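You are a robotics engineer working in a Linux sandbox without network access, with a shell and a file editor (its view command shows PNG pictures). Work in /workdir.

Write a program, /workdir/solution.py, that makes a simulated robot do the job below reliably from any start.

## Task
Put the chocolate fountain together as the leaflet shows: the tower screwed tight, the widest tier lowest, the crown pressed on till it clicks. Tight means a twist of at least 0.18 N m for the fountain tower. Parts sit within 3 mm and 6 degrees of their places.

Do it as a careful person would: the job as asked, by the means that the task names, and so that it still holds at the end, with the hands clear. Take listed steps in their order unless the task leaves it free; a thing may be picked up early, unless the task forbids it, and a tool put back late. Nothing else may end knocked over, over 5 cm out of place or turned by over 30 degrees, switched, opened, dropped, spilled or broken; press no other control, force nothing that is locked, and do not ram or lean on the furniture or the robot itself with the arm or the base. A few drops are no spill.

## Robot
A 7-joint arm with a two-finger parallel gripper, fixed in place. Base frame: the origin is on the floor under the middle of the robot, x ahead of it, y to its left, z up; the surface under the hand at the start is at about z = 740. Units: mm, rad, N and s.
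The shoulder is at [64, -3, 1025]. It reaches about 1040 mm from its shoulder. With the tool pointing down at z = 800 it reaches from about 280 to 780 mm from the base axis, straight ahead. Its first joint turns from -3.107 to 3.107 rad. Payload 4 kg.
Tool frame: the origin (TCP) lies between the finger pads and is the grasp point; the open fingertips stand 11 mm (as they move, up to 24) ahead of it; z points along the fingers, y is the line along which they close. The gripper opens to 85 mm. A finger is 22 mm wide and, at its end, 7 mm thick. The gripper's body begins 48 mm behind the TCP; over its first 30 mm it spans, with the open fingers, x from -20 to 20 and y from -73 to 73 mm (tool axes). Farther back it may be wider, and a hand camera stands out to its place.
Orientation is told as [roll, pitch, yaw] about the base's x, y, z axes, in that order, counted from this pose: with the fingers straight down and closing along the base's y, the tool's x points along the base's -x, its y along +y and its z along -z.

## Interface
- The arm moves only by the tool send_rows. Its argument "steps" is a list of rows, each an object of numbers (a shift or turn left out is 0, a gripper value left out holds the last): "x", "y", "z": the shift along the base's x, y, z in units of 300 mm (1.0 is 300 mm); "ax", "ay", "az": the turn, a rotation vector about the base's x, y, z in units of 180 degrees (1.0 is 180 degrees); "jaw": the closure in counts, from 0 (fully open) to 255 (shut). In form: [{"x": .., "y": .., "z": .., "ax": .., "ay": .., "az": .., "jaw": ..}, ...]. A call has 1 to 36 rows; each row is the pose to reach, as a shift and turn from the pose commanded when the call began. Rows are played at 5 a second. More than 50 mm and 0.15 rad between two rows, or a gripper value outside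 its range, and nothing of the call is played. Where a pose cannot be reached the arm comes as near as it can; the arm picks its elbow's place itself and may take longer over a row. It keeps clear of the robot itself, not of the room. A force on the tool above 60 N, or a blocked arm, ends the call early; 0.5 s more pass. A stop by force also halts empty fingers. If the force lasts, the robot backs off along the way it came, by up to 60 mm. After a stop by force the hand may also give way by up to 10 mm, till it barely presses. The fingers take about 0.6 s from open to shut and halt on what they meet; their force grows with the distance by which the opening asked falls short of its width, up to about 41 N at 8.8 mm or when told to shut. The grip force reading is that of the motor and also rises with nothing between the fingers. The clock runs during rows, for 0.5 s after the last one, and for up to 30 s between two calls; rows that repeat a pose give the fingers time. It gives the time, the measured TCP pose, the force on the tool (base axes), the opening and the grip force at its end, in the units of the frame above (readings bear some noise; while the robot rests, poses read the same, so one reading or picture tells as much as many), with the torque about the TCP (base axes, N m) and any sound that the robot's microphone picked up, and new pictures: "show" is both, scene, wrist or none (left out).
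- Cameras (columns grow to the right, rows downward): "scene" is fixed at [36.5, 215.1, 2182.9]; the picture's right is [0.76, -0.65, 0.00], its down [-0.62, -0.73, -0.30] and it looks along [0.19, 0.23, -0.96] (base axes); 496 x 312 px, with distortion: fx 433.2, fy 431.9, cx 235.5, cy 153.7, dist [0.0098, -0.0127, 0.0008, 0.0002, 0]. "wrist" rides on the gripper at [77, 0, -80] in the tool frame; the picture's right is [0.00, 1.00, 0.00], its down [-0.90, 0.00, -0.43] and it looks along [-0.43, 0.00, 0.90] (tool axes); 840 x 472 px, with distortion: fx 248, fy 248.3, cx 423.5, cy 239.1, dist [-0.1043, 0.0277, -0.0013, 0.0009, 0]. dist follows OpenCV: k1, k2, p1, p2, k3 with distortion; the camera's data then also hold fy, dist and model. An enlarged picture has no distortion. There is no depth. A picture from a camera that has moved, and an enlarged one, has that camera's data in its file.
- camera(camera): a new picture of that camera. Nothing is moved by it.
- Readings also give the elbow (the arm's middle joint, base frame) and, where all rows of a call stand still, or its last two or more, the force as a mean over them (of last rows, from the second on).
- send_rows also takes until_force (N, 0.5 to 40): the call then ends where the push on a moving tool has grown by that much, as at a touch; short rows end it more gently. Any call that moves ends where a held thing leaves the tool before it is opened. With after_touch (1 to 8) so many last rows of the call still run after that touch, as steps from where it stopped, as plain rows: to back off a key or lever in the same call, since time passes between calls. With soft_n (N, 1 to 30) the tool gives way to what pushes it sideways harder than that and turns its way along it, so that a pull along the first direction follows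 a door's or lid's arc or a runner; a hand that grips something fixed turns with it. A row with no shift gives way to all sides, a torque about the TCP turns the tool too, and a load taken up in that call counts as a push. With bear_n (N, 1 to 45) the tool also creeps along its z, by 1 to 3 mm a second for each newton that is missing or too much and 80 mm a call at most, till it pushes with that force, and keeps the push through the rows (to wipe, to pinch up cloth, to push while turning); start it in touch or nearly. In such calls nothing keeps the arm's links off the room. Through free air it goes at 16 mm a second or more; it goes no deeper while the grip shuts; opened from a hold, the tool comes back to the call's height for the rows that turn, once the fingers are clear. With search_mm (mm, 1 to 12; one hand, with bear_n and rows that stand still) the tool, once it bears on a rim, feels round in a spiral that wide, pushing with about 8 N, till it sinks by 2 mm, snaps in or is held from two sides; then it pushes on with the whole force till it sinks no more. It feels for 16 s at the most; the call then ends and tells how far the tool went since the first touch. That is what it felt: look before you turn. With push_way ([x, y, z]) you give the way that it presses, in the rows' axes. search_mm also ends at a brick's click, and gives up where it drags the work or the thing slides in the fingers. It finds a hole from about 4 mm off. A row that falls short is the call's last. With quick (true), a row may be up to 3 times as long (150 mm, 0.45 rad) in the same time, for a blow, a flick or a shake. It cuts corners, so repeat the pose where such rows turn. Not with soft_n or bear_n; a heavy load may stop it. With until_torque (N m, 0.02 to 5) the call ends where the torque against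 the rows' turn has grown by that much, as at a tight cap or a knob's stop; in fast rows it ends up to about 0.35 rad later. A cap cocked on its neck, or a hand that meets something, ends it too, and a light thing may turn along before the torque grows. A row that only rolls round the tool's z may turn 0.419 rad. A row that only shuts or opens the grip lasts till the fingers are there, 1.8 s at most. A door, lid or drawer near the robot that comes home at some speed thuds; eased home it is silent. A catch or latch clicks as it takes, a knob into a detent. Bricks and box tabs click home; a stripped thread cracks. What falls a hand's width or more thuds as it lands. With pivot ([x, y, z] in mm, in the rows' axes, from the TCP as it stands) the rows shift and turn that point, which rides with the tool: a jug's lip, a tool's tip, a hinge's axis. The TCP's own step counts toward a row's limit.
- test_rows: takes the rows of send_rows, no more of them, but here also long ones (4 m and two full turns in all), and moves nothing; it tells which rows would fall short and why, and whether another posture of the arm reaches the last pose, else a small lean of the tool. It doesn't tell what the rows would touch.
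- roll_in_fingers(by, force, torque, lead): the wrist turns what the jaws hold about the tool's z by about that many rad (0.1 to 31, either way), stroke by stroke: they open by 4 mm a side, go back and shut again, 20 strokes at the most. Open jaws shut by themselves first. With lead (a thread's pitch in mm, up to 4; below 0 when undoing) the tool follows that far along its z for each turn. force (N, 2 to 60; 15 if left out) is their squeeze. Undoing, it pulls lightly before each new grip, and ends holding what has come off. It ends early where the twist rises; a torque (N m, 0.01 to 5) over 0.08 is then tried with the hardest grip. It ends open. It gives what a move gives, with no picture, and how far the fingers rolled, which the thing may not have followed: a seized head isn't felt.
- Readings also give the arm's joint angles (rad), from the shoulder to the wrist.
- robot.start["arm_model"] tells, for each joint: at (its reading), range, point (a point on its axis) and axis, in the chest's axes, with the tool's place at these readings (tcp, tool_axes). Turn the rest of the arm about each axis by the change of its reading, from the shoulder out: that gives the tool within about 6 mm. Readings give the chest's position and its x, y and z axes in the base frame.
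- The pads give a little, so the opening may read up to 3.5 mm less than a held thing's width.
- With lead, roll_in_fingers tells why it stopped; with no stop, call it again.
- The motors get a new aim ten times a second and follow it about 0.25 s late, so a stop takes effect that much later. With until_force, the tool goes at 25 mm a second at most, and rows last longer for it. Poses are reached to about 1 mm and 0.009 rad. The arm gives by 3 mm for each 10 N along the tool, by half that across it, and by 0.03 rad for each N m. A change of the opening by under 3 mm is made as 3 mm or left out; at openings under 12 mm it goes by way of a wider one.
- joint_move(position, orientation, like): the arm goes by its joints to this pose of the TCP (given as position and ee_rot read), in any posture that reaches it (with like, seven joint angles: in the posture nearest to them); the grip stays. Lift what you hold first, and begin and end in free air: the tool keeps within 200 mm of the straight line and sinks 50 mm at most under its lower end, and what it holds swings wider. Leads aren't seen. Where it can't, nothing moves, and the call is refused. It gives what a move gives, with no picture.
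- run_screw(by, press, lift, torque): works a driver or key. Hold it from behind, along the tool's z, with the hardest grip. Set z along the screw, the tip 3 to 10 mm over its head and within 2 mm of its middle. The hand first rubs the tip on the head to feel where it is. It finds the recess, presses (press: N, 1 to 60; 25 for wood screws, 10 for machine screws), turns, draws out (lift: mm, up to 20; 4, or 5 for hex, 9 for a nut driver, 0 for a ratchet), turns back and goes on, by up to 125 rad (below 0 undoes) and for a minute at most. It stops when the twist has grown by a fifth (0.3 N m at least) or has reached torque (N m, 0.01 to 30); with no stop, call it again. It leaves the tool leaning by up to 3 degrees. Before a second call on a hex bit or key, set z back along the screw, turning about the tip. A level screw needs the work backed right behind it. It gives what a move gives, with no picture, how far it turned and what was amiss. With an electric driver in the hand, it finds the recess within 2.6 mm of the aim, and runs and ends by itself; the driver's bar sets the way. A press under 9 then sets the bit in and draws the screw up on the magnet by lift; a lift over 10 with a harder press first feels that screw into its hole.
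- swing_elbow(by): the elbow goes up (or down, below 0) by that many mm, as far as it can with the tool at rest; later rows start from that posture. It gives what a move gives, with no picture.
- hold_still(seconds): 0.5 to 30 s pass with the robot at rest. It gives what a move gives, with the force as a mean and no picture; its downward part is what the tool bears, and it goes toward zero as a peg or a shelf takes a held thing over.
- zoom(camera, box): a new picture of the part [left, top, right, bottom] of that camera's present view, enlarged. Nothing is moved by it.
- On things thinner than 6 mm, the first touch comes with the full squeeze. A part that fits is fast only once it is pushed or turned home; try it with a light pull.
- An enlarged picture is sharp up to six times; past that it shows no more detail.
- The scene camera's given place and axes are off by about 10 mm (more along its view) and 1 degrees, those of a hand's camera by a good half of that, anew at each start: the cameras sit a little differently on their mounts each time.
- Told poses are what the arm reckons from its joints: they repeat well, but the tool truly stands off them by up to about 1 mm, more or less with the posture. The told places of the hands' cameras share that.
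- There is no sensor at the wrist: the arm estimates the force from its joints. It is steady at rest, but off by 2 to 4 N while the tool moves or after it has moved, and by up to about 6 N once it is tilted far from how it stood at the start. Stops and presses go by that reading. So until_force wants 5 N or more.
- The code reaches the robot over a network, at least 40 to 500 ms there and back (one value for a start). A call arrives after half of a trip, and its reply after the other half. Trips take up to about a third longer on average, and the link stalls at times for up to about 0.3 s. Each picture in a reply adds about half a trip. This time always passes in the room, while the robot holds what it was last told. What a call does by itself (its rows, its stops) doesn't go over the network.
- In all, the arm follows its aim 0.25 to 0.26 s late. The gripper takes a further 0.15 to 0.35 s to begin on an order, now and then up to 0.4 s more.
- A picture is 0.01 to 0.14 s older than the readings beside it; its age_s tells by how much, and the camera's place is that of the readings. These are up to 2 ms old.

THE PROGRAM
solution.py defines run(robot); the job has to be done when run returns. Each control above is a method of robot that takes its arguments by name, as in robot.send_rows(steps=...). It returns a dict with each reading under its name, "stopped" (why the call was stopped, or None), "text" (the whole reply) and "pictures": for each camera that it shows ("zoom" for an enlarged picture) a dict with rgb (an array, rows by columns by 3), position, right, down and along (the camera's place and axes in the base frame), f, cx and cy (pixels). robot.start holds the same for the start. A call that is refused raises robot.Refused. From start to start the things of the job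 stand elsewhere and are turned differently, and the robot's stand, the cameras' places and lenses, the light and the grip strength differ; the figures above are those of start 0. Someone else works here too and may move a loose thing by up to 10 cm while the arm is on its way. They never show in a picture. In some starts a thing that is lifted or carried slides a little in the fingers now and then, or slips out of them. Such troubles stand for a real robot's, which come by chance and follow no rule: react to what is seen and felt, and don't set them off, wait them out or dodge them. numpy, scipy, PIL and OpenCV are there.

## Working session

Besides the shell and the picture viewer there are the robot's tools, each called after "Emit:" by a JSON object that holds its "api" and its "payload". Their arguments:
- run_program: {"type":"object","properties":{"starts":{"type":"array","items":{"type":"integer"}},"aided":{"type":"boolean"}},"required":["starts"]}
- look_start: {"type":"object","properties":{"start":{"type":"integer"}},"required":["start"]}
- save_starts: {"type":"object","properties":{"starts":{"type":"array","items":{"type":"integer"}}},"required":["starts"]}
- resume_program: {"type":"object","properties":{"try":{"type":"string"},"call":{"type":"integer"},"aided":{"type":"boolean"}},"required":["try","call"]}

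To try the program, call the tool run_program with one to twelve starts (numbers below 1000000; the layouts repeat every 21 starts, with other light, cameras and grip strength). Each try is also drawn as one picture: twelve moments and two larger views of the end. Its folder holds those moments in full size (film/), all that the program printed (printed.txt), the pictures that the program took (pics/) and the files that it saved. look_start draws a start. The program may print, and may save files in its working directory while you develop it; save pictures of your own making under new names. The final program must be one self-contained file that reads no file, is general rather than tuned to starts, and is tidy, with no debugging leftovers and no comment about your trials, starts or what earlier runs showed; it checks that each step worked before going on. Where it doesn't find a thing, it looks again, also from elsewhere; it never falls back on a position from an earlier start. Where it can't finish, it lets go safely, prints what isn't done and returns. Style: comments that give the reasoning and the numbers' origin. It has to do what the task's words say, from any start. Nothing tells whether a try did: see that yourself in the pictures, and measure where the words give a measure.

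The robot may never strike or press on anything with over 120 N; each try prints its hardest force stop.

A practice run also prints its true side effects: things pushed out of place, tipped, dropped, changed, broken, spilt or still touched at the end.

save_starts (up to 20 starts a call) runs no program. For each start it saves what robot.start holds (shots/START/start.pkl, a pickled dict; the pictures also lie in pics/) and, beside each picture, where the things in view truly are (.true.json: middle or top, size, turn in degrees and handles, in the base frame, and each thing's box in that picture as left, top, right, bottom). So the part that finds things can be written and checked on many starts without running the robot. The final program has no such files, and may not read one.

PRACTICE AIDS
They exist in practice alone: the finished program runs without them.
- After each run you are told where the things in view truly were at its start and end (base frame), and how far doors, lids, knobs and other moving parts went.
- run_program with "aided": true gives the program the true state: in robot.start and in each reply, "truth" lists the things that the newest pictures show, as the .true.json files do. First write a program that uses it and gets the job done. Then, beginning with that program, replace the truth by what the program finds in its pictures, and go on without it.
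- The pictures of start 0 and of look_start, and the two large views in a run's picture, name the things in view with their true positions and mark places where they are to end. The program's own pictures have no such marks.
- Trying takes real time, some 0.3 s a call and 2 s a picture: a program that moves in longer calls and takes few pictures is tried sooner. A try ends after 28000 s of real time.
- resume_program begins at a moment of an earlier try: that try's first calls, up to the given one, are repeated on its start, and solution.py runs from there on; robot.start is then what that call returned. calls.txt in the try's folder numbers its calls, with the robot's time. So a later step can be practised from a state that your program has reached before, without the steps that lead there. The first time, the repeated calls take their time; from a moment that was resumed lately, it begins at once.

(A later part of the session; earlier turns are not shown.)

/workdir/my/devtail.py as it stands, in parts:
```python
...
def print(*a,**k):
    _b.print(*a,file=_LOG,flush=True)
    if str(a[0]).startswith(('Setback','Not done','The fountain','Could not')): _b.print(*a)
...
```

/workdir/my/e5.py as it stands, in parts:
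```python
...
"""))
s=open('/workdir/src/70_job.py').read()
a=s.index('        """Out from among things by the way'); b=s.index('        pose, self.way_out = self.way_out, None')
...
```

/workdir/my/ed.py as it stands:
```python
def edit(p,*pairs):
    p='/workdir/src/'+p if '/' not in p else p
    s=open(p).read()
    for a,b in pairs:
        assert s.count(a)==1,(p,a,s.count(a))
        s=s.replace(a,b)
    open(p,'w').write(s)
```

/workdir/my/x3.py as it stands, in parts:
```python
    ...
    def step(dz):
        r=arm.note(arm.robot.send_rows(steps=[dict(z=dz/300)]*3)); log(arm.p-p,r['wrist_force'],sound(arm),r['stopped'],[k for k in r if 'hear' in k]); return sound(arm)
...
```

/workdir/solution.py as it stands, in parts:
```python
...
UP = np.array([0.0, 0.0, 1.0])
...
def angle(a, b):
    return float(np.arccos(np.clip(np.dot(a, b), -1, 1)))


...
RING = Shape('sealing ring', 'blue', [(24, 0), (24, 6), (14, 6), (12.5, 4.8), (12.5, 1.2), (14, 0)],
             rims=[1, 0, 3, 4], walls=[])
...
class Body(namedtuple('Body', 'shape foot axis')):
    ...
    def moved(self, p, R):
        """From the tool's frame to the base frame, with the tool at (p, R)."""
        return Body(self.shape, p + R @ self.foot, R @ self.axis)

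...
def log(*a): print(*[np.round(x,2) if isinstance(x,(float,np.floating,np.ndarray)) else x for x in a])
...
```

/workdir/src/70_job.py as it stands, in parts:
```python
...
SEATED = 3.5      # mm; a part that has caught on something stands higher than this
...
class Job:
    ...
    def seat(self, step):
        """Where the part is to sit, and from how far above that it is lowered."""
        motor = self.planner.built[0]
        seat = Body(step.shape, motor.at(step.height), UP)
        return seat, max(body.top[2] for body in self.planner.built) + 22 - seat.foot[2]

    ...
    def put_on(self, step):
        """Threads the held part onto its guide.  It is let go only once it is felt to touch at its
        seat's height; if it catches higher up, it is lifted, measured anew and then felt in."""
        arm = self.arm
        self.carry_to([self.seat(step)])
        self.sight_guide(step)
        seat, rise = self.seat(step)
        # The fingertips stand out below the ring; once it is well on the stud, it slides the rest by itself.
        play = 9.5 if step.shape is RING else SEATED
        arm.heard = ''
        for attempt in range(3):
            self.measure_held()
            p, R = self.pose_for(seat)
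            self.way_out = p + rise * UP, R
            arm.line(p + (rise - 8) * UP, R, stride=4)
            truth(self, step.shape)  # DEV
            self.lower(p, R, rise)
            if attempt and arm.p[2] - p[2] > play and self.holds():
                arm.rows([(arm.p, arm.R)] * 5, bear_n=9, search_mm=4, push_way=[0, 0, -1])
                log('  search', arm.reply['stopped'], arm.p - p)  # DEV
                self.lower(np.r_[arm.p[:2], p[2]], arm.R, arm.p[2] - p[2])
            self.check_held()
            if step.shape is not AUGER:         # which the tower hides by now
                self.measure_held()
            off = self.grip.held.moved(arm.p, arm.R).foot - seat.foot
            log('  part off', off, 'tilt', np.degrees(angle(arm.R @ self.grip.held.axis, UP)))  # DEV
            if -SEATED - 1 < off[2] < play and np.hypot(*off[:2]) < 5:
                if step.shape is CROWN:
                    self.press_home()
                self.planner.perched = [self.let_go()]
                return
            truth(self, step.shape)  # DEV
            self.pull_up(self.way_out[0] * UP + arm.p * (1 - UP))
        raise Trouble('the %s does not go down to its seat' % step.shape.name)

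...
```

```bash
cd /workdir && cat src/30_finding.py src/60_scout.py
```

```text
# ------------------------------------------------------------ finding the board and the parts

class Slab(namedtuple('Slab', 'middle yaw half')):
    """The board, or the table's front part: u runs along it, v across and away from the robot."""

    @property
    def axes(self):
        return np.array([heading(self.yaw), heading(self.yaw + np.pi / 2), UP])

    def point(self, u, v, z=BOARD_Z):
        return np.stack(np.broadcast_arrays(u, v, z), -1) @ self.axes + self.middle * [1, 1, 0]

    def local(self, points):
        return (points - self.middle * [1, 1, 0]) @ self.axes.T

    def beyond(self, points):
        """How far the points are outside its ends and its sides."""
        return np.abs(self.local(points)[..., :2]) - self.half

    def outline(self, z):
        """Points along its edges at that height, and their tangents."""
        corners = self.point(*(self.half * [(-1, -1), (1, -1), (1, 1), (-1, 1), (-1, -1)]).T, z)
        points = np.linspace(corners[:-1], corners[1:], 400)
        return points.reshape(-1, 3), unit(np.gradient(points, axis=0)).reshape(-1, 3)


class Bench(namedtuple('Bench', 'table board leaflet')):
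    """What stays put.  The leaflet is given by its lower edge, from which it leans back."""

    def fixtures(self):
        return [Body(shape, self.board.point(*place), UP) for shape, place in FIXTURES.items()]

    def floor(self, points):
        return np.where(self.board.beyond(points).max(-1) < 0, BOARD_Z, TABLE_Z)

    def to_floor(self, points):
        """Signed distance to the board or the table under it."""
        out = np.concatenate([self.board.beyond(points), points[..., 2:] - BOARD_Z], -1)
        box = np.linalg.norm(np.maximum(out, 0), axis=-1) + np.minimum(out.max(-1), 0)
        return np.minimum(box, points[..., 2] - TABLE_Z)

    def to_leaflet(self, points):
        """It leans back by some 35 degrees; 25 leaves room for error."""
        u, v, z = np.moveaxis(self.leaflet.local(points), -1, 0)
        return np.maximum(np.abs(u) - self.leaflet.half[0], 0.42 * (z - TABLE_Z) - 0.91 * v)

    def off_table(self, points, margin):
        """Which points are not on the bare table top by that margin, but on the leaflet or past an edge."""
        u, v, _ = np.moveaxis(self.table.local(points), -1, 0)
        inside = np.minimum(self.table.half[0] - np.abs(u), self.table.half[1] + 200 - np.abs(v - 200))
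        return np.minimum(inside, self.to_leaflet(points)) < margin

    def rest(self, shape, middle, axis):
        """The body with its middle over that place, let down till it touches."""
        body = Body(shape, middle - axis * shape.height / 2, axis)
        skin = body.skin()
        return body._replace(foot=body.foot + UP * (self.floor(skin) - skin[:, 2]).max())


def rise_across(views, points, measure):
    """For rows of points on the table: how a measure of the colour rises from row to row, as the
    mean along the row.  Steps are clipped, so that a few things lying across count for little."""
    total = count = 0
    for view in views:
        seen = cv2.remap(view.log, view.pixel(points).astype(np.float32), None, cv2.INTER_LINEAR,
                         borderValue=(np.nan,) * 3) @ measure
        rise = np.clip(np.pad(seen[4:] - seen[:-4], ((2, 2), (0, 0))), -0.12, 0.12)
        total, count = total + np.nansum(rise, 1), count + np.isfinite(rise).sum(1)
    return total / np.maximum(count, points.shape[1] / 2)


def find_table(views, near, yaws, reach):
    """The table's front edge and its two ends: there warm wood meets grey floor or wall.  Gives
    how clear they are, and the table's front part (as deep as parts may lie)."""
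    shifts, warmth, best = np.arange(-reach, reach, reach / 60)[:, None], np.array([1, 0, -1]), (-1, None)
    for yaw in yaws:
        frame = Slab(near, yaw, None)
        front = rise_across(views, frame.point(np.arange(-400, 400, 6), shifts - TABLE_HALF[1], TABLE_Z), warmth)
        v = shifts[front.argmax(), 0]
        along = v + np.arange(10, 400, 6) - TABLE_HALF[1]
        ends = [rise_across(views, frame.point(side * (TABLE_HALF[0] - shifts), along, TABLE_Z), warmth)
                for side in (-1, 1)]
        left, right = [shifts[end.argmax(), 0] for end in ends]
        merit = (2 * front.max() + ends[0].max() + ends[1].max()) / 4
        if merit > best[0]:
            best = merit, Slab(frame.point((left - right) / 2, v), yaw, TABLE_HALF - [(left + right) / 2, 0])
    return best


def find_board(views, table):
    """The board lies about midway along the table's front, nearly square to it; it casts a thin shadow."""
    shifts, light, best = np.arange(-35, 35, 1.0)[:, None], np.ones(3) / 3, (-1, None)
    start = table.point(0, BOARD_HALF[1] + 30 - table.half[1])
    for yaw in table.yaw + np.radians(np.arange(-4, 4.1, 0.25)):
        frame, place, merit = Slab(start, yaw, BOARD_HALF), [], 0
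        for k, rows in enumerate((lambda a, b: frame.point(a, b), lambda a, b: frame.point(b, a))):
            along, clear = np.arange(5 - BOARD_HALF[1 - k], BOARD_HALF[1 - k], 3), 0
            for side in (-1, 1):
                points = rows(shifts + side * BOARD_HALF[k], along)
                inside = table.beyond(points)[..., k].max(1) < -8
                clear = clear + np.where(inside, -side * rise_across(views, points, light), -1)
            place.append(shifts[clear.argmax(), 0])
            merit += clear.max() * BOARD_HALF[1 - k]
        if merit > best[0]:
            best = merit, Slab(frame.point(*place), yaw, BOARD_HALF)
    return best[1]


def colour_maps(view, board):
    """How red, blue, grey or dark each pixel is beside the board, which cancels the colour cast."""
    grid = board.point(*np.meshgrid(np.arange(-390, 400, 15), np.arange(-160, 170, 15))).reshape(-1, 3)
    x, y = view.pixel(grid[view.shows(grid)]).astype(int).T
    d = view.log - np.median(view.log[y, x] if len(x) > 50 else view.log.reshape(-1, 3), 0)
    red, blue, light = d[..., 0] - d[..., 1], d[..., 2] - d[..., :2].mean(2), d.mean(2)
    around = cv2.resize(cv2.medianBlur(np.clip(128 + 60 * light[::8, ::8], 0, 255).astype(np.uint8), 19),
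                        light.shape[::-1]) / 60 - 128 / 60
    red, blue, grey, dark = np.clip(np.float32([red / 0.12 - 1, blue / 0.15 - 4, blue / 0.12 - 0.4,
                                                (around - light) / 0.35 - 0.4]), 0, 1)
    return dict(red=red, blue=blue, grey=grey * (1 - blue), dark=dark * (1 - red))


def find_leaflet(views, table, board):
    """The leaflet's lower edge: the front of a grey patch behind the board that is wider than any part."""
    step = 4
    u, v = np.meshgrid(np.arange(15 - table.half[0], table.half[0] - 15, step), np.arange(-130, 330, step), indexing='ij')
    points = table.point(u, v + 100, TABLE_Z)
    seen = np.array([cv2.remap(colour_maps(view, board)['grey'], view.pixel(points).astype(np.float32), None,
                               cv2.INTER_LINEAR, borderValue=np.nan) for view in views])
    grey = np.nansum(seen, 0) > 0.5 * np.isfinite(seen).sum(0) - 0.01          # unseen counts as grey
    grey &= board.local(points)[..., 1] > BOARD_HALF[1]
    grey = cv2.morphologyEx(cv2.morphologyEx(grey.astype(np.uint8), cv2.MORPH_CLOSE, np.ones((3, 3))), cv2.MORPH_OPEN,
                            cv2.getStructuringElement(cv2.MORPH_ELLIPSE, (15, 15)))
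    front = points[np.arange(len(u)), np.where(grey.any(1), grey.argmax(1), -1)]
    best = None, None
    for i, j in itertools.combinations(range(0, len(front), 6), 2):
        edge = Slab(front[i], np.arctan2(*(front[j] - front[i])[1::-1]), None)
        off = edge.local(front)[:, 1]
        on = (np.abs(off) < 5) & (table.local(front)[:, 1] < table.half[1])
        merit = on.sum() - 3 * (off < -10).sum()
        if on.any() and (best[0] is None or merit > best[0]):
            low, high = edge.local(front[on])[[0, -1], 0]
            best = merit, Slab(edge.point((low + high) / 2, 0), edge.yaw, np.array([(high - low) / 2 + 25, 0]))
    return best[1] or Slab(table.point(0, table.half[1]), table.yaw, table.half)


def repeats(body, bodies):
    """How many of the bodies are that shape at that place."""
    return sum(other.shape is body.shape and np.linalg.norm(other.middle - body.middle) < 12 for other in bodies)


def resting_poses(shape, bench, things):
    """Middles and axes of all the ways in which a part may lie on the table or lean on the things.
    Let down at each place and in each direction, it stays where no small turn brings it lower."""
    step, table = min(7.0, shape.size / 6), bench.table
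    pad = int(shape.size / step) + 2
    u, v = [np.arange(-half - pad * step, half + pad * step, step) for half in table.half]
    places = table.point(u[:, None], v)
    ground = (4 * bench.floor(places)).astype(np.int16)         # heights in quarters of a mm, to save memory
    for skin in (body.skin(step / 2) for body in things):
        cells = np.round((table.local(skin)[:, :2] - [u[0], v[0]]) / step).astype(int)
        np.maximum.at(ground, tuple(np.clip(cells, 0, np.array(ground.shape) - 1).T), (4 * skin[:, 2]).astype(np.int16))
    n = int(shape.size / 4.5) + 1          # steps to a right angle, each moving the far edge by 7 mm
    tilt, azimuth = np.mgrid[:n + 1 if shape in (RING, SLEEVE) else 2 * n + 1, :4 * n] * np.pi / (2 * n)
    axes = heading(azimuth) * np.sin(tilt)[..., None] + UP * np.cos(tilt)[..., None]
    places = places[pad:-pad, pad:-pad]
    heights = np.zeros(axes.shape[:2] + places.shape[:2], np.int16)
    skin = Body(shape, -UP * shape.height / 2, UP).skin(step)
    for k in np.ndindex(axes.shape[:2]):
        points = skin @ turn_onto(UP, axes[k]).T @ table.axes.T
        points = points[points[:, 2].argsort()]
        # Only the underside counts, and one point of it for every other cell is enough.
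        points = points[np.unique(np.round(points[:, :2] / (2 * step)) @ [1, 1000], return_index=True)[1]]
        for i, j, z in np.round(points * [1 / step, 1 / step, 4] + [pad, pad, 0]).astype(int).tolist():
            np.maximum(heights[k], ground[i:i + len(places), j:j + places.shape[1]] - z, out=heights[k])
    stable = heights < minimum_filter(heights, (3, 3, 1, 1), mode=['nearest', 'wrap', 'nearest', 'nearest']) + 2
    stable[np.abs(axes[:, 0, 2]) > 0.9999, 1:] = False       # straight up or down, the azimuth makes no difference
    t, a, i, j = np.nonzero(stable)
    return np.c_[places[i, j, :2], heights[stable] / 4], axes[t, a]


class Search:
    """Looks for parts in a set of views.  Colour proposes places, edges decide; what has been
    found is painted out, so that it isn't taken for something else."""

    def __init__(self, views, bench, known=(), misses=()):
        self.views, self.bench, self.board, self.known, self.misses = views, bench, bench.board, [], misses
        self.colours = [colour_maps(view, bench.board) for view in views]
        for view, maps in zip(views, self.colours):
            # Floor, wall and leaflet are grey or dark as well.
            below = view.on_level(np.moveaxis(np.indices(view.rgb.shape[:2])[::-1], 0, -1), TABLE_Z)
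            off = bench.off_table(below, 4)
            maps['grey'][off] = maps['dark'][off] = np.nan
        for body in known:
            self.paint_out(body)

    def paint_out(self, body):
        self.known.append(body)
        for view, maps in zip(self.views, self.colours):
            hull = cv2.convexHull(np.clip(view.pixel(body.skin()), -2000, 2000).astype(np.int32))
            for colour in maps.values():
                cv2.fillConvexPoly(colour, hull, np.nan)

    def share(self, colour, points):
        """For sets of points: the mean of that colour over those that show."""
        total = count = 0
        for view, maps in zip(self.views, self.colours):
            value = cv2.remap(maps[colour], view.pixel(points).astype(np.float32), None,
                              cv2.INTER_NEAREST, borderValue=np.nan)
            total, count = total + np.nansum(value, 1), count + np.isfinite(value).sum(1)
        return total / np.maximum(count, 0.6 * points.shape[1])

    def seeds(self, shape, axes, number):
        """The places and axes where the part's colour fills its outline best, and not its surroundings."""
        u, v = np.meshgrid(np.arange(-460, 461, 7.0), np.arange(-215, 331, 7.0))
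        places, merits = self.board.point(u, v).reshape(-1, 3), []
        places[:, 2] = self.bench.floor(places)
        for axis in axes:
            body = Body(shape, -axis * shape.height / 2, axis)
            lift, colour = -UP * body.lowest(), shape.colour
            skin, out = body.skin(), heading(np.arange(16) * np.pi / 8)
            inside = skin[np.linspace(0, len(skin) - 1, 24).astype(int)]
            around = skin[(skin @ out.T).argmax(0)] + 9 * out
            if shape is TOWER and abs(axis[2]) > 0.9:
                # Upright steel mirrors the board; only the bore stands out.
                colour, inside, around = 'dark', UP * shape.height / 2 + 7 * out, UP * shape.height / 2 + 22 * out
            elif shape.height > 100 and abs(axis[2]) < 0.9:
                # Lying steel mirrors the board too, save along its middle line.
                inside = np.outer(np.linspace(-0.45, 0.45, 16) * shape.height, axis)
                around = np.vstack([inside[::2] + side * (shape.radius + 8) * np.cross(UP, axis) for side in (1, -1)])
            merit = self.share(colour, places[:, None] + lift + inside[::4])
            some = merit > 0.3
            merit[some] = (self.share(colour, places[some, None] + lift + inside)
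                           - 0.7 * self.share(colour, places[some, None] + lift + around)) if some.any() else 0
            merits.append(merit * some)
        merits = np.array(merits)
        for _ in range(number):
            k, i = np.unravel_index(merits.argmax(), merits.shape)
            if merits[k, i] < 0.25:
                return
            merits[:, np.linalg.norm(places - places[i], axis=1) < 0.7 * shape.radius + 6] = 0
            yield places[i], axes[k]

    def variants(self, shape, place, axis):
        """The ways in which the part may rest there; over the board's edge it leans outward."""
        if abs(axis[2]) < 0.9:
            axes = [sign * turn(UP * a) @ (axis * (1 - UP)) + UP * pitch for sign in (1, -1) for a in (-0.07, 0, 0.07)
                    for pitch in (-0.1, -0.03, 0.04)]
            if shape.height < 2 * shape.radius:
                axes = [turn(UP * a) @ axis for a in np.arange(12) * np.pi / 6]
            return [self.bench.rest(shape, place, unit(a)) for a in axes]
        bodies = [self.bench.rest(shape, place, axis)]
        if shape.height > 100:
            return bodies
        if shape is RING:
            bodies.append(bodies[0]._replace(foot=bodies[0].foot + 8 * UP))        # on its stand
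        outward = self.board.axes[:2] * np.sign(self.board.local(place)[:2, None])
        outward = list(outward[self.board.beyond(place) > -20])
< truncated lines 260-339 >
...  def support(self, shape, middles, axes, view, count=32):
        """For many poses at once: the strange edges along the outline, and the share of it that is in sight."""
        shrink = int(np.clip(round(view.scale(self.board.point(0, 0)) * min(3.0, shape.size / 12)), 1, 8))
        maps, depth = self.strange_edges(view, shrink)
        # The outline depends only on the angle from which the axis is seen.
        body, outlines, sums = Body(shape, -UP * shape.height / 2, UP), [], []
        for a in np.linspace(0.06, np.pi - 0.06, 25):
            points, tangents, _ = body.outline(450 * np.array([np.sin(a), 0, np.cos(a)]))
            some = np.linspace(0, len(points) - 1, count).astype(int)
            outlines.append(np.vstack([points[some], points[some] + tangents[some]]))
        outlines = np.float32(outlines)
        for k in range(0, len(axes), 4000):
            middle, axis = (np.float32(x @ view.axes.T) for x in (middles[k:k + 4000] - view.eye, axes[k:k + 4000]))
            aspect = np.arccos(np.clip(-(axis * unit(middle)).sum(1), -1, 1))
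            side = np.float32(unit(np.cross(middle, axis)))
            frame = np.stack([np.cross(side, axis), side, axis], 1)
            c = middle[:, None] + outlines[np.round(aspect * 24 / np.pi).astype(int)] @ frame
            uv = np.float32(view.f) * c[..., :2] / np.maximum(c[..., 2:], 1) + np.float32(view.centre)
            x, y = np.clip(uv[:, :count] / shrink, 0, np.array(depth.shape[::-1]) - 1).astype(int).transpose(2, 0, 1)
            seen = np.linalg.norm(c[:, :count], axis=-1) < depth[y, x] + 8
            edges = maps[(direction_bins(uv[:, count:] - uv[:, :count]) + 4) % 8, y, x]
            sums.append(np.c_[(edges * seen).mean(1), seen.mean(1)])
        return np.vstack(sums)

    def rummage(self, shape):
        """A part that has fallen may lie any way and against anything.  So all its resting poses
        are held against the edges that nothing else accounts for, and the best are fitted."""
        middles, axes = resting_poses(shape, self.bench, self.known)
        log('  rummage', shape.name, len(axes))  # DEV
        sums, fits = np.zeros((len(axes), 2)), []
        for view in self.views:
            sums += self.support(shape, middles, axes, view)
            hopeful = sums[:, 0] >= 0.3 * (sums[:, 1] - 0.25)       # true poses have a mean edge of 0.4 and more
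            middles, axes, sums = middles[hopeful], axes[hopeful], sums[hopeful]
        merit = sums[:, 0] / (sums[:, 1] + 1)
        self.cands = middles, axes, merit.copy()  # DEV
        for _ in range(10):
            i = merit.argmax()
            body = Body(shape, middles[i] - axes[i] * shape.height / 2, axes[i])
            self.last = merit[i]  # DEV
            merit[(np.linalg.norm(middles - middles[i], axis=1) < 15) & (axes @ axes[i] > 0.95)] = 0
            views = sorted(self.views, key=lambda view: -len(view.edges_of(body, self.known)[0]))[:4]
            fits.append(best_fit(body, views, self.known, (5, 5, 5), 0.1, tries=4))
            self.scores = getattr(self, 'scores', []) + [self.last]  # DEV
        return fits

    def merit(self, seen):
        """What was not there on a closer look yields to other finds, but isn't ruled out."""
        return seen.merit if not repeats(seen.body, self.misses) else 0.3 * seen.merit

    def is_free(self, body):
        """Whether the body is over the table and runs through nothing known."""
        skin, table = body.skin(), self.bench.table
        on_table = (table.beyond(body.middle)[0] < 5 and table.local(body.middle)[1] > 5 - table.half[1]
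                    and self.bench.to_leaflet(body.middle) > 0)
        return on_table and self.bench.to_floor(skin).min() > -5 and all(
            np.mean(other.distance(skin) < -1.5) < 0.06 and np.linalg.norm(body.middle - other.middle) > 10
            for other in self.known)

    def stands_apart(self, body):
        """Whether it also rests on the board or the table, and is not nested in anything."""
        skin = body.skin()
        return self.is_free(body) and self.bench.to_floor(skin).min() < 12 and all(
            np.linalg.norm(body.middle - other.middle) > 0.7 * (body.shape.radius + other.shape.radius)
            and np.mean(other.distance(skin) < -0.7) < 0.04 for other in self.known)


LYING = list(heading(np.arange(24) * np.pi / 24))
# How else than upright a part may come to rest after a fall; the tower may be laid out so, too.
FALLEN = {SLEEVE: LYING[::6], AUGER: LYING, TOWER: LYING}


# --------------------------------------------------------------------------- looking around

# Views of the motor for the camera's calibration, far apart in direction, distance and place in
# the picture: azimuth from straight out, tilt, distance, spot.  The last ones are spares.
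CALIBRATION_VIEWS = [(0, 0.45, 420, (0, -0.3)), (-0.8, 0.8, 310, (0.45, -0.3)), (0.5, 0.75, 310, (-0.45, -0.2)),
                     (1.3, 0.15, 270, (0.3, 0)), (-1.4, 0.2, 270, (-0.3, -0.35)),
                     (-0.5, 0.1, 300, (0.4, 0.2)), (0.7, 0.3, 350, (-0.4, 0.1)), (-0.2, 0.7, 340, (0, 0.1))]
# Rounds of the survey, each looking from elsewhere: the camera's (u, v) over the board, the tool's
# tilt, and the (v from, v to) that the picture takes in.
SURVEY_ROUNDS = [[(200, -80, 0.35, -225, 225), (170, 0, 0.75, 20, 330), (-170, 0, 0.75, 20, 330), (-200, -80, 0.35, -225, 225)],
                 [(-290, 40, 0.4, -200, 200), (0, -140, 0.45, -225, 225), (290, 40, 0.4, -200, 200)],
                 [(90, 90, 0.4, -120, 300), (-90, 90, 0.4, -120, 300), (-320, -130, 0.4, -225, 150), (320, -130, 0.4, -225, 150)]]


class Scout:
    """Takes the camera round, and keeps the planner's picture of the table up to date."""

    def __init__(self, planner):
        self.planner, self.arm = planner, planner.arm
        self.overview = None        # the first view, from high over the table
        self.misses = []            # parts at places where they were expected, but not got hold of

    def go_to_see(self, point, azimuth, tilt, distance, spot=(0, 0), held=None):
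        """Puts the camera where it sees the point at that spot of its picture (in focal lengths),
        or as nearly so as the arm and the room allow.  Tells whether it got there."""
        changes = np.array(list(itertools.product((0, -0.2, 0.2, -0.4, 0.4), (0, -0.12, 0.12, 0.25), (0, -0.1, 0.1, 0.25))))
        R = np.array([leaning(azimuth + a, tilt + t) for a, t, _ in changes])
        rays = R @ unit(np.r_[spot, 1] @ CAMERA_AXES)
        p = point - distance * (1 + changes[:, 2:]) * rays - R @ CAMERA_AT
        return self.go_to_best(p, R, np.abs(changes) @ [2, 4, 5], held, 0.15)

    def go_to_best(self, p, R, cost, held, travel):
        planner = self.planner
        try:
            planner.go(planner.best([p], R, cost + planner.held_cost(p, R, held), [self.arm.gap],
                                    bend=planner.bend(held), travel=travel), held)
        except NoWay:
            log('no way to see', p[0])  # DEV
            return False
        return True

    def sight(self, body, others, held=None):
        """Close views of the body's top from two sides.  If it can, the hand doesn't turn for them:
        the camera's errors are then the same as on a held part, and cancel."""
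        arm, views = self.arm, []
        home, level, aside = arm.p, arm.R, unit(arm.R[:, 1] * [1, 1, 0])
        turned = np.array([leaning(a, tilt) for a in np.arange(12) * np.pi / 6 for tilt in (0.3, 0.8)])
        for side in (1, -1):
            shifts = np.array(list(itertools.product((20, 40, 70, 110), (0, -35, 35, -70, 70, -120, 120))))
            rays = turned @ unit(np.array([0.55 * side, -0.35, 1]) @ CAMERA_AXES)
            p = np.vstack([home + shifts @ [side * aside, np.cross(UP, aside)]]
                          + [body.top - distance * rays - turned @ CAMERA_AT for distance in (240, 340)])
            R = np.array([level] * len(shifts) + 2 * list(turned))
            counts = []
            for pose in zip(p, R):
                view = View.planned(*pose, arm.gap, arm.mount)
                view.held, view.berth = held and held.moved(*pose), 6.0       # no peeping between the fingers
                counts.append(np.sum(view.edges_of(body, others)[0][:, 2] > body.top[2] - 25))
            share = np.array(counts) / max(*counts, 1)
            cost = np.r_[np.linalg.norm(shifts, axis=1) / 80, np.repeat([3, 3.5], len(turned))] + 6 * (1 - share)
            if self.go_to_best(p, R, np.where(share > 0.4, cost, np.inf), held, 0.5):
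                log('  vantage', (arm.p - home) @ aside, (arm.p - home) @ np.cross(UP, aside), angle(arm.R[:, 2], level[:, 2]), max(counts))  # DEV
                skin = body.skin()
                views.append(arm.look(skin[skin[:, 2] > body.top[2] - 30], 12))
                views[-1].held = held and held.moved(arm.p, arm.R)
        if not views:
            raise Trouble('there is no place from which to see the %s' % body.shape.name)
        return views

    def get_bearings(self):
        """Finds the table and the motor, and calibrates the wrist camera on the motor."""
        arm, planner = self.arm, self.planner
        # The scene camera is aimed at the work; its picture is too coarse for more than that.
        scene = arm.robot.start['pictures']['scene']
        aim = scene['position'] + np.array(scene['along']) * (BOARD_Z - scene['position'][2]) / scene['along'][2]
        out = np.arctan2(*(aim - arm.shoulder)[1::-1])
        # The arm may start beside a wall and with its elbow anywhere.  So it first draws in, facing the work,
        # with the upper arm upright: from there the first and third joints can be set straight on the spot.
        first = np.clip(arm.q[0], out - 2.8, out + 2.8)
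        wrist = (0, 1.69) if arm.q[5] > 0 else (np.copysign(2.9, arm.q[4]), -1.69)
        arm.swing(np.array([first, 0, first - out, 1.45, *wrist, np.clip(arm.q[6], -2.7, 2.7)]))
        log('in', arm.p, arm.q, arm.reply['elbow'])  # DEV
        for aside in (0, -0.15, 0.15, -0.3, 0.3, -0.45):
            R = leaning(out + aside, 0.3)
            p = arm.shoulder + 420 * heading(out + aside) + 260 * UP - R @ CAMERA_AT
            if not self.go_to_best(p[None], R[None], 0, None, 0.15):
                continue
            arm.mount[:] = 0
            overview = arm.look()
            merit, table = find_table([overview], aim + 70 * heading(out), out + np.radians(np.arange(-150, -29)), 180)
            board = Slab(table.point(0, BOARD_HALF[1] + 30 - table.half[1]), table.yaw, BOARD_HALF)
            planner.bench = Bench(table, board, Slab(board.point(0, BOARD_HALF[1] + 15), table.yaw, table.half))
            seeds = list(Search([overview], planner.bench).seeds(MOTOR, [UP], 1))
            log('table', merit, table.middle, np.degrees(table.yaw), table.half, 'motor', seeds)  # DEV
            if merit < 0.04 or not seeds:
                continue
            motor, views = Body(MOTOR, np.r_[seeds[0][0][:2], BOARD_Z], UP), []
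            for azimuth, *rest in CALIBRATION_VIEWS:
                if len(views) < 5 and self.go_to_see(motor.at(80), out + azimuth, *rest):
                    views.append(arm.look(motor.skin(30), 25))
            motor, misfit = calibrate(motor, views) if views else (motor, np.inf)
            log('calibrated', misfit, arm.mount[:3], np.degrees(arm.mount[3:]), motor.foot)  # DEV
            if misfit < 5:       # standard deviations
                planner.built, self.overview = [motor], overview
                return
        raise Trouble('the motor is not to be seen')

    def sweep(self, places, held=None):
        board, views = self.planner.bench.board, []
        for u, v, tilt, near, far in places:
            point, eye = board.point(u, (near + far) / 2), board.point(u, v, BOARD_Z + 470)
            x, y, z = CAMERA_AXES @ ((point - eye) @ leaning(board.yaw + np.pi / 2, tilt))
            if self.go_to_see(point, board.yaw + np.pi / 2, tilt, np.linalg.norm(point - eye), (x / z, y / z), held):
                views.append(self.arm.look(board.point(*np.meshgrid([u - 270, u + 270], [near, far])).reshape(-1, 3), 0))
        return views

    def find_stack(self, views):
        """The motor, with all that is on it, may have been moved by up to 100 mm."""
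        if not views:
            raise Trouble('there is no place from which to see the motor')
        built = self.planner.built
        widest = max(built, key=lambda body: body.shape.radius)
        others = [body for body in built if body is not widest]
        fits = [fit(slide(widest, view, 125, others)[1], views, slack=(10, 10, 1), lean=0.01) for view in views]
        seen = max(fits, key=lambda f: f.marks)
        log('stack', seen.match, seen.marks, seen.body.foot - widest.foot)  # DEV
        if seen.marks < 0.35:
            raise Trouble('the motor is not to be seen')
        self.planner.shift_stack(seen.body.foot - widest.foot)

    def find_parts(self, views, wanted, least):
        """Brings the list of loose parts up to date, and gives those of the wanted shapes (a list
        with repeats) that are missing or in doubt.  least: the merit that a new find must have; a part that was
        left on the stack is believed to be elsewhere only if it is seen there beyond doubt."""
        planner = self.planner
        if not planner.surveyed:
            table, wide = planner.bench.table, views + [self.overview]
            table = find_table(wide, table.middle, table.yaw + np.radians(np.arange(-3, 3.1, 0.2)), 45)[1]
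            board = find_board(views, table)
            planner.bench = Bench(table, board, find_leaflet(wide, table, board))
        self.find_stack(views)
        search = Search(views, planner.bench, planner.built + planner.bench.fixtures()[:2], self.misses)
        loose, missing = search.recall([body for body in planner.loose if not repeats(body, self.misses)]), []
        # What is easily told by colour or size goes first and is then out of the way.
        for shape in [BOWL, RING, CROWN] + TIERS + [AUGER, TOWER, SLEEVE]:
            number = wanted.count(shape) - sum(body.shape is shape for body in loose)
            if number > 0:
                axes = [UP] + (FALLEN.get(shape, []) if planner.surveyed or shape is TOWER else [])
                perched = any(body.shape is shape for body in planner.perched)
                found = search.find(shape, axes, number, 0.62 if perched else least, planner.surveyed and not perched)
                for seen in found: log('  found', show(seen.body), seen.merit)  # DEV
                loose += [seen.body for seen in found]
                missing += [shape] * (number - sum(not repeats(seen.body, self.misses) for seen in found))
        planner.loose, planner.lost, planner.surveyed = loose, [], True
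        log('missing', [shape.name for shape in missing])  # DEV
        dbg('survey', views, search.known)  # DEV
        return missing
```

```bash
cd /workdir && sed -n 255,345p src/30_finding.py; grep -h "part off" runs/03[5-8]*/log.txt | awk '{print}' | sort | awk '$0 ~ /./' | python3 -c "
import sys,re
for l in sys.stdin:
    v=[float(x) for x in re.findall(r'-?\d+\.?\d*',l)]
    if v[2]>3.5: print(v)
"
```

```text
            return bodies
        if shape is RING:
            bodies.append(bodies[0]._replace(foot=bodies[0].foot + 8 * UP))        # on its stand
        outward = self.board.axes[:2] * np.sign(self.board.local(place)[:2, None])
        outward = list(outward[self.board.beyond(place) > -20])
        for out in outward + [unit(a + b) for a, b in itertools.combinations(outward, 2)]:
            bodies += [self.bench.rest(shape, place, turn_onto(UP, unit(UP + s * out)) @ axis)
                       for s in (0.15, 0.3, 0.45, 0.65) if s < 16 / shape.radius]
        return bodies

    def recall(self, bodies):
        """Those of the bodies that are still seen at their places, or whose places don't show."""
        kept = []
        for body in bodies:
            others = self.known + [other for other in bodies if other is not body]
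            seen = fit(body, self.views, others, slack=(2, 2, 1), lean=0.03)
            if seen.shown < 0.5 or seen.merit > 0.35:
                kept.append(body if seen.shown < 0.5 else seen.body)
        for body in kept:
            self.paint_out(body)
        return kept

    def fits_near(self, bodies, reach):
        """Slides each body in the views that show most of it, and fits the two that match best."""
        tries = []
        for body in bodies:
            slid = [slide(body, view, reach, self.known) for view in self.views
                    if len(view.edges_of(body, self.known)[0]) > 0.5 * len(body.outline(view.eye)[0])]
            tries += sorted(slid, key=lambda t: -t[0])[:1]
        return [fit(body, self.views, self.known, slack=(10, 10, 3), lean=0.1)
                for _, body in sorted(tries, key=lambda t: -t[0])[:2]]

    def find(self, shape, axes, number=1, least=0.45, thorough=False):
        """The best fits of that shape, so many at most, and none with less than the least merit.
        It is looked for with those axes and then, if thorough, in any pose at all."""
        fits, seeds = [], list(self.seeds(shape, axes, 5 + 2 * number))
        if shape is AUGER:          # so slender a thing may not stand out by its colour
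            seeds.append((self.board.point(*FIXTURES[HOLDER]), UP))
        for place, axis in seeds:
            # A small part's patch of colour doesn't tell which way up it is.
            for way in [axis] if shape.height > 100 else {round(a[2], 2): a for a in axes}.values():
                fits += self.fits_near(self.variants(shape, place, way), 10 + shape.size / 10)
        if shape.height > 100 and fits:
            # A lying tube matches anywhere along its line and either way round; its ends have to decide.
            body = max(fits, key=lambda f: f.match).body
            for sign in (1, -1) if abs(body.axis[2]) < 0.9 else ():
                fits += self.fits_near([other for other in self.variants(shape, body.middle, body.axis)
                                        if sign * other.axis @ body.axis > 0], 70)
            fits.append(best_fit(max(fits, key=self.merit).body, self.views, self.known, (5, 5, 3), 0.04, tries=8))
        # Wood grain and the like match by up to 0.55 where any pose will do.
        found = self.keep([seen for seen in fits if self.merit(seen) > 0.58], number, self.stands_apart)
        if thorough and len(found) < number:
            odd = [seen for seen in self.rummage(shape) if self.merit(seen) > least + 0.13]
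            found += self.keep(odd, number - len(found), self.is_free)
        return found + self.keep([seen for seen in fits if seen.merit > least], number - len(found), self.stands_apart)

    def keep(self, fits, number, possible):
        """The best of the possible fits, so many at most; they are known from then on."""
        found = []
        for seen in sorted(fits, key=lambda f: -self.merit(f)):
            if len(found) < number and possible(seen.body):
                sunk = max(-self.bench.to_floor(seen.body.skin()).min(), 0)
                found.append(seen._replace(body=seen.body._replace(foot=seen.body.foot + sunk * UP)))
                self.paint_out(found[-1].body)
        return found

    def strange_edges(self, view, shrink):
        """The view's edge maps without the edges of what is known, and how far each of their pixels sees."""
        maps = view.edge_maps(shrink)
        explained, depth = np.zeros(maps.shape, bool), np.full(maps.shape[1:], np.inf, np.float32)
        last = np.array(depth.shape[::-1]) - 1
        for points, tangents, *_ in ([body.outline(view.eye, 400) for body in self.known]
                                     + [self.board.outline(BOARD_Z), self.bench.table.outline(TABLE_Z)]):
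            uv = view.pixel(points)
            x, y = np.clip(uv / shrink, 0, last).astype(int).T
            explained[(direction_bins(view.pixel(points + tangents) - uv) + 4) % 8, y, x] = True
        for skin in (body.skin(2.5) for body in self.known):
            x, y = np.clip(view.pixel(skin) / shrink, 0, last).astype(int).T
            np.minimum.at(depth, (y, x), np.linalg.norm(skin - view.eye, axis=1))
        below = view.on_level(shrink * np.moveaxis(np.indices(depth.shape)[::-1], 0, -1), TABLE_Z)
        depth[self.bench.off_table(below, 14) | ~view.shows(below.reshape(-1, 3), 2 * shrink).reshape(depth.shape)] = 0
        explained = maximum_filter(explained, 3, mode=['wrap', 'nearest', 'nearest'])
        return maximum_filter(maps * ~explained, (1, 3, 3)), depth

    def support(self, shape, middles, axes, view, count=32):
        """For many poses at once: the strange edges along the outline, and the share of it that is in sight."""
        shrink = int(np.clip(round(view.scale(self.board.point(0, 0)) * min(3.0, shape.size / 12)), 1, 8))
        maps, depth = self.strange_edges(view, shrink)
        # The outline depends only on the angle from which the axis is seen.
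        body, outlines, sums = Body(shape, -UP * shape.height / 2, UP), [], []
        for a in np.linspace(0.06, np.pi - 0.06, 25):
[0.06, -0.05, 5.56, 5.47]
[0.19, -0.47, 5.56, 2.63]
[0.53, -0.36, 4.62, 0.33]
[0.65, -0.38, 12.86, 14.23]
[4.04, -0.18, 3.6, 8.19]
[4.69, -0.98, 3.88, 10.17]
[-0.02, -0.35, 12.24, 14.83]
[-0.04, 0.43, 4.6, 0.26]
[-0.1, 0.14, 3.79, 0.34]
[-0.15, 0.62, 3.98, 0.93]
[-0.16, -0.16, 6.37, 0.35]
[-0.21, -0.54, 6.11, 0.2]
[-0.22, 0.28, 3.76, 4.72]
[-0.36, -0.71, 10.55, 0.18]
[-0.5, -0.58, 10.97, 1.81]
[-1.31, 1.46, 3.62, 0.37]
[-2.09, 4.45, 3.61, 11.02]
[0.14, 0.35, 7.2, 6.52]
[0.15, 0.03, 4.56, 4.19]
[0.16, 0.38, 6.58, 0.27]
[0.24, 0.26, 6.99, 0.45]
[0.24, 0.27, 4.55, 0.48]
[0.29, 0.16, 3.92, 0.36]
[0.4, 0.37, 5.75, 0.12]
[0.46, 0.17, 3.64, 0.06]
[0.72, 0.33, 6.6, 0.6]
[4.21, 0.03, 3.71, 10.32]
```

```bash
cd /workdir && grep -v TRUTH runs/038_start49/log.txt | grep -n -B14 -A16 "Setback" | cut -c1-170; cat my/cfg.py my/drop.py
```

```text
138-  down stopped in row 14: the force o [-0.17  0.62  0.33]
139-  part off [-0.26  0.12  0.32] tilt 0.14
140-  on stack [-0.7  -0.53 -0.78] 0.33 0.78 0.76 0.58
141-    [dbg 035 check]
142-== checkpoint 189 widest tier t=425 real 468
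143-grip widest tier True 4.64 tilt 60.0 [-32.5    0.    29.38] open 62.4
144-  seen widest tier foot [ 46.6 498.  751.4] tilt 0.4 az -144 moved [-0.37 -0.17 -0.99] 0.84 0.84 0.73
145-    [dbg 036 take]
146-  seen widest tier foot [ 46.8 497.8 751.5] tilt 0.5 az -155 moved [ 0.15 -0.17  0.04] 0.86 0.88 0.73
147-    [dbg 037 take]
148-  gap 44.0 23.7 [-3.1, 0.6, 0.5]
149-  NOTE 450.7 None stopped in row 8: the held thing left the tool; the commanded pose is now the measured one [ 37.4 496.7 829.9] 33.6
150-  touch stopped in row 8: the held thing left th [0.1 0.1 0.1] [-1.3, 0.3, -0.9] [0.17, -0.21, -0.26]
151-  lifted [-0.29 -0.08 35.22]
152:Setback: the widest tier is not in the fingers.
153-== checkpoint 201 widest tier t=451 real 486
154-stack 0.59 0.8 [-0.96 -0.08 -0.33]
155-  found widest tier foot [ 47.4 498.7 752.9] tilt 0.7 az -68 0.78
156-missing []
157-    [dbg 038 survey]
158-== checkpoint 217 widest tier t=481 real 509
159-grip widest tier True 4.4 tilt 60.0 [-32.5    0.    29.38] open 62.4
160-  seen widest tier foot [ 47.4 498.3 751.3] tilt 0.3 az -141 moved [-0.2  -0.31 -1.56] 0.84 0.84 0.74
161-    [dbg 039 take]
162-  seen widest tier foot [ 47.7 498.3 751.2] tilt 0.5 az -155 moved [ 0.21  0.09 -0.08] 0.87 0.88 0.73
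163-    [dbg 040 take]
164-  gap 44.0 24.0 [-0.7, 1.5, 1.0]
165-  lifted [-0.55  0.7  33.98]
166-  held [ 0.38  0.43 -0.59] [ 0.05 -0.05  0.09] y 0.4 -0.0 0.88 0.83
167-    [dbg 041 held]
168-  route 3 [1.25 0.71 1.72 0.62 2.23 0.81 4.85]
SALT=1; SPAN=(0.05,0.95); CHANCE={None:0.6,SLEEVE:0.4}

# practice only: lets parts fall on the way, to exercise the recovery
_go=Planner.go; _JOB=[]; _DONE=set()
_init=Job.__init__
def _i(self,robot):
    _init(self,robot); _JOB.append(self); self.rng=np.random.default_rng(int(abs(robot.start['pictures']['scene']['position'][0])*1000)+SALT)
Job.__init__=_i
def go(self,plan,held=None):
    job=_JOB[0]; arm=self.arm; key=len(job.steps)
    if held is None or key in _DONE or held.shape is not job.steps[0].shape or not np.isfinite(plan.cost): return _go(self,plan,held)
    _DONE.add(key)
    if job.rng.random()>CHANCE.get(held.shape,CHANCE[None]): return _go(self,plan,held)
    qs=[arm.q]+list(self.route(plan,held)); Q=np.vstack([np.linspace(a,b,int(np.abs(b-a).max()/0.05)+2)[1:] for a,b in zip(qs,qs[1:])])
    P,R,_=arm.forward(Q); n=int(job.rng.uniform(*SPAN)*len(Q))
    k=0
    for q in qs[1:]:
        j=int(np.argmin(np.abs(Q-q).sum(1)))
        if j<n-3: arm.swing(q); k=j
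    if n-3>k: arm.swing(Q[n-3])
    k=max(n-3,k)+1
    log('DROP',held.shape.name,'at',held.moved(P[min(n,len(P)-1)],R[min(n,len(P)-1)]).middle,'frac',n/len(Q),'motor',self.built[0].foot)
    arm.rows([(P[min(i,len(P)-1)],R[min(i,len(P)-1)]) for i in range(k,k+4)],gap=min(job.grip.width+10,85))
    arm.robot.hold_still(seconds=2)
    arm.set_gap(0)
    T=arm.robot.camera(camera='scene').get('truth',[])
    for t in T:
        if t['name'].endswith(held.shape.name) and (held.shape.name!='wide tier' or t['name']=='wide tier'): print('LANDED',t['name'],t['centre'],t['foot_top_z'],'tilt',t['tilt'])
    raise Trouble('practice drop of the %s'%held.shape.name)
Planner.go=go
_tr=truth
def truth(job,shape):
    if shape is None: return _tr(job,job.steps[0].shape)
```

```bash
cd /workdir && cp -r src my/src_v6 && cat > my/e1.py <<'EOF'
from ed import edit
edit('/workdir/src/70_job.py',
("""        # The fingertips stand out below the ring; once it is well on the stud, it slides the rest by itself.
        play = 9.5 if step.shape is RING else SEATED
""","""        # The fingertips stand out below the ring; once it is on the stud all round, it slides the rest by itself.
        play = 12.0 if step.shape is RING else SEATED
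"""),
("""            off = self.grip.held.moved(arm.p, arm.R).foot - seat.foot
            log('  part off', off, 'tilt', np.degrees(angle(arm.R @ self.grip.held.axis, UP)))  # DEV
            if -SEATED - 1 < off[2] < play and np.hypot(*off[:2]) < 5:
""","""            part = self.grip.held.moved(arm.p, arm.R)
            off, cocked = part.foot - seat.foot, RING.radius * np.hypot(*part.axis[:2]) * (step.shape is RING)
            log('  part off', off, 'tilt', np.degrees(angle(arm.R @ self.grip.held.axis, UP)))  # DEV
            if -SEATED - 1 < off[2] < play - cocked and np.hypot(*off[:2]) < 5:
"""))
EOF
cd my && python3 e1.py && cd .. && echo "SALT=2; SPAN=(0.05,0.75); CHANCE={None:0.22,SLEEVE:0.12}" > my/cfg.py && python3 my/build.py my/cfg.py my/drop.py && wc -l solution.py
```

```text
2119 lines
2119 solution.py
```

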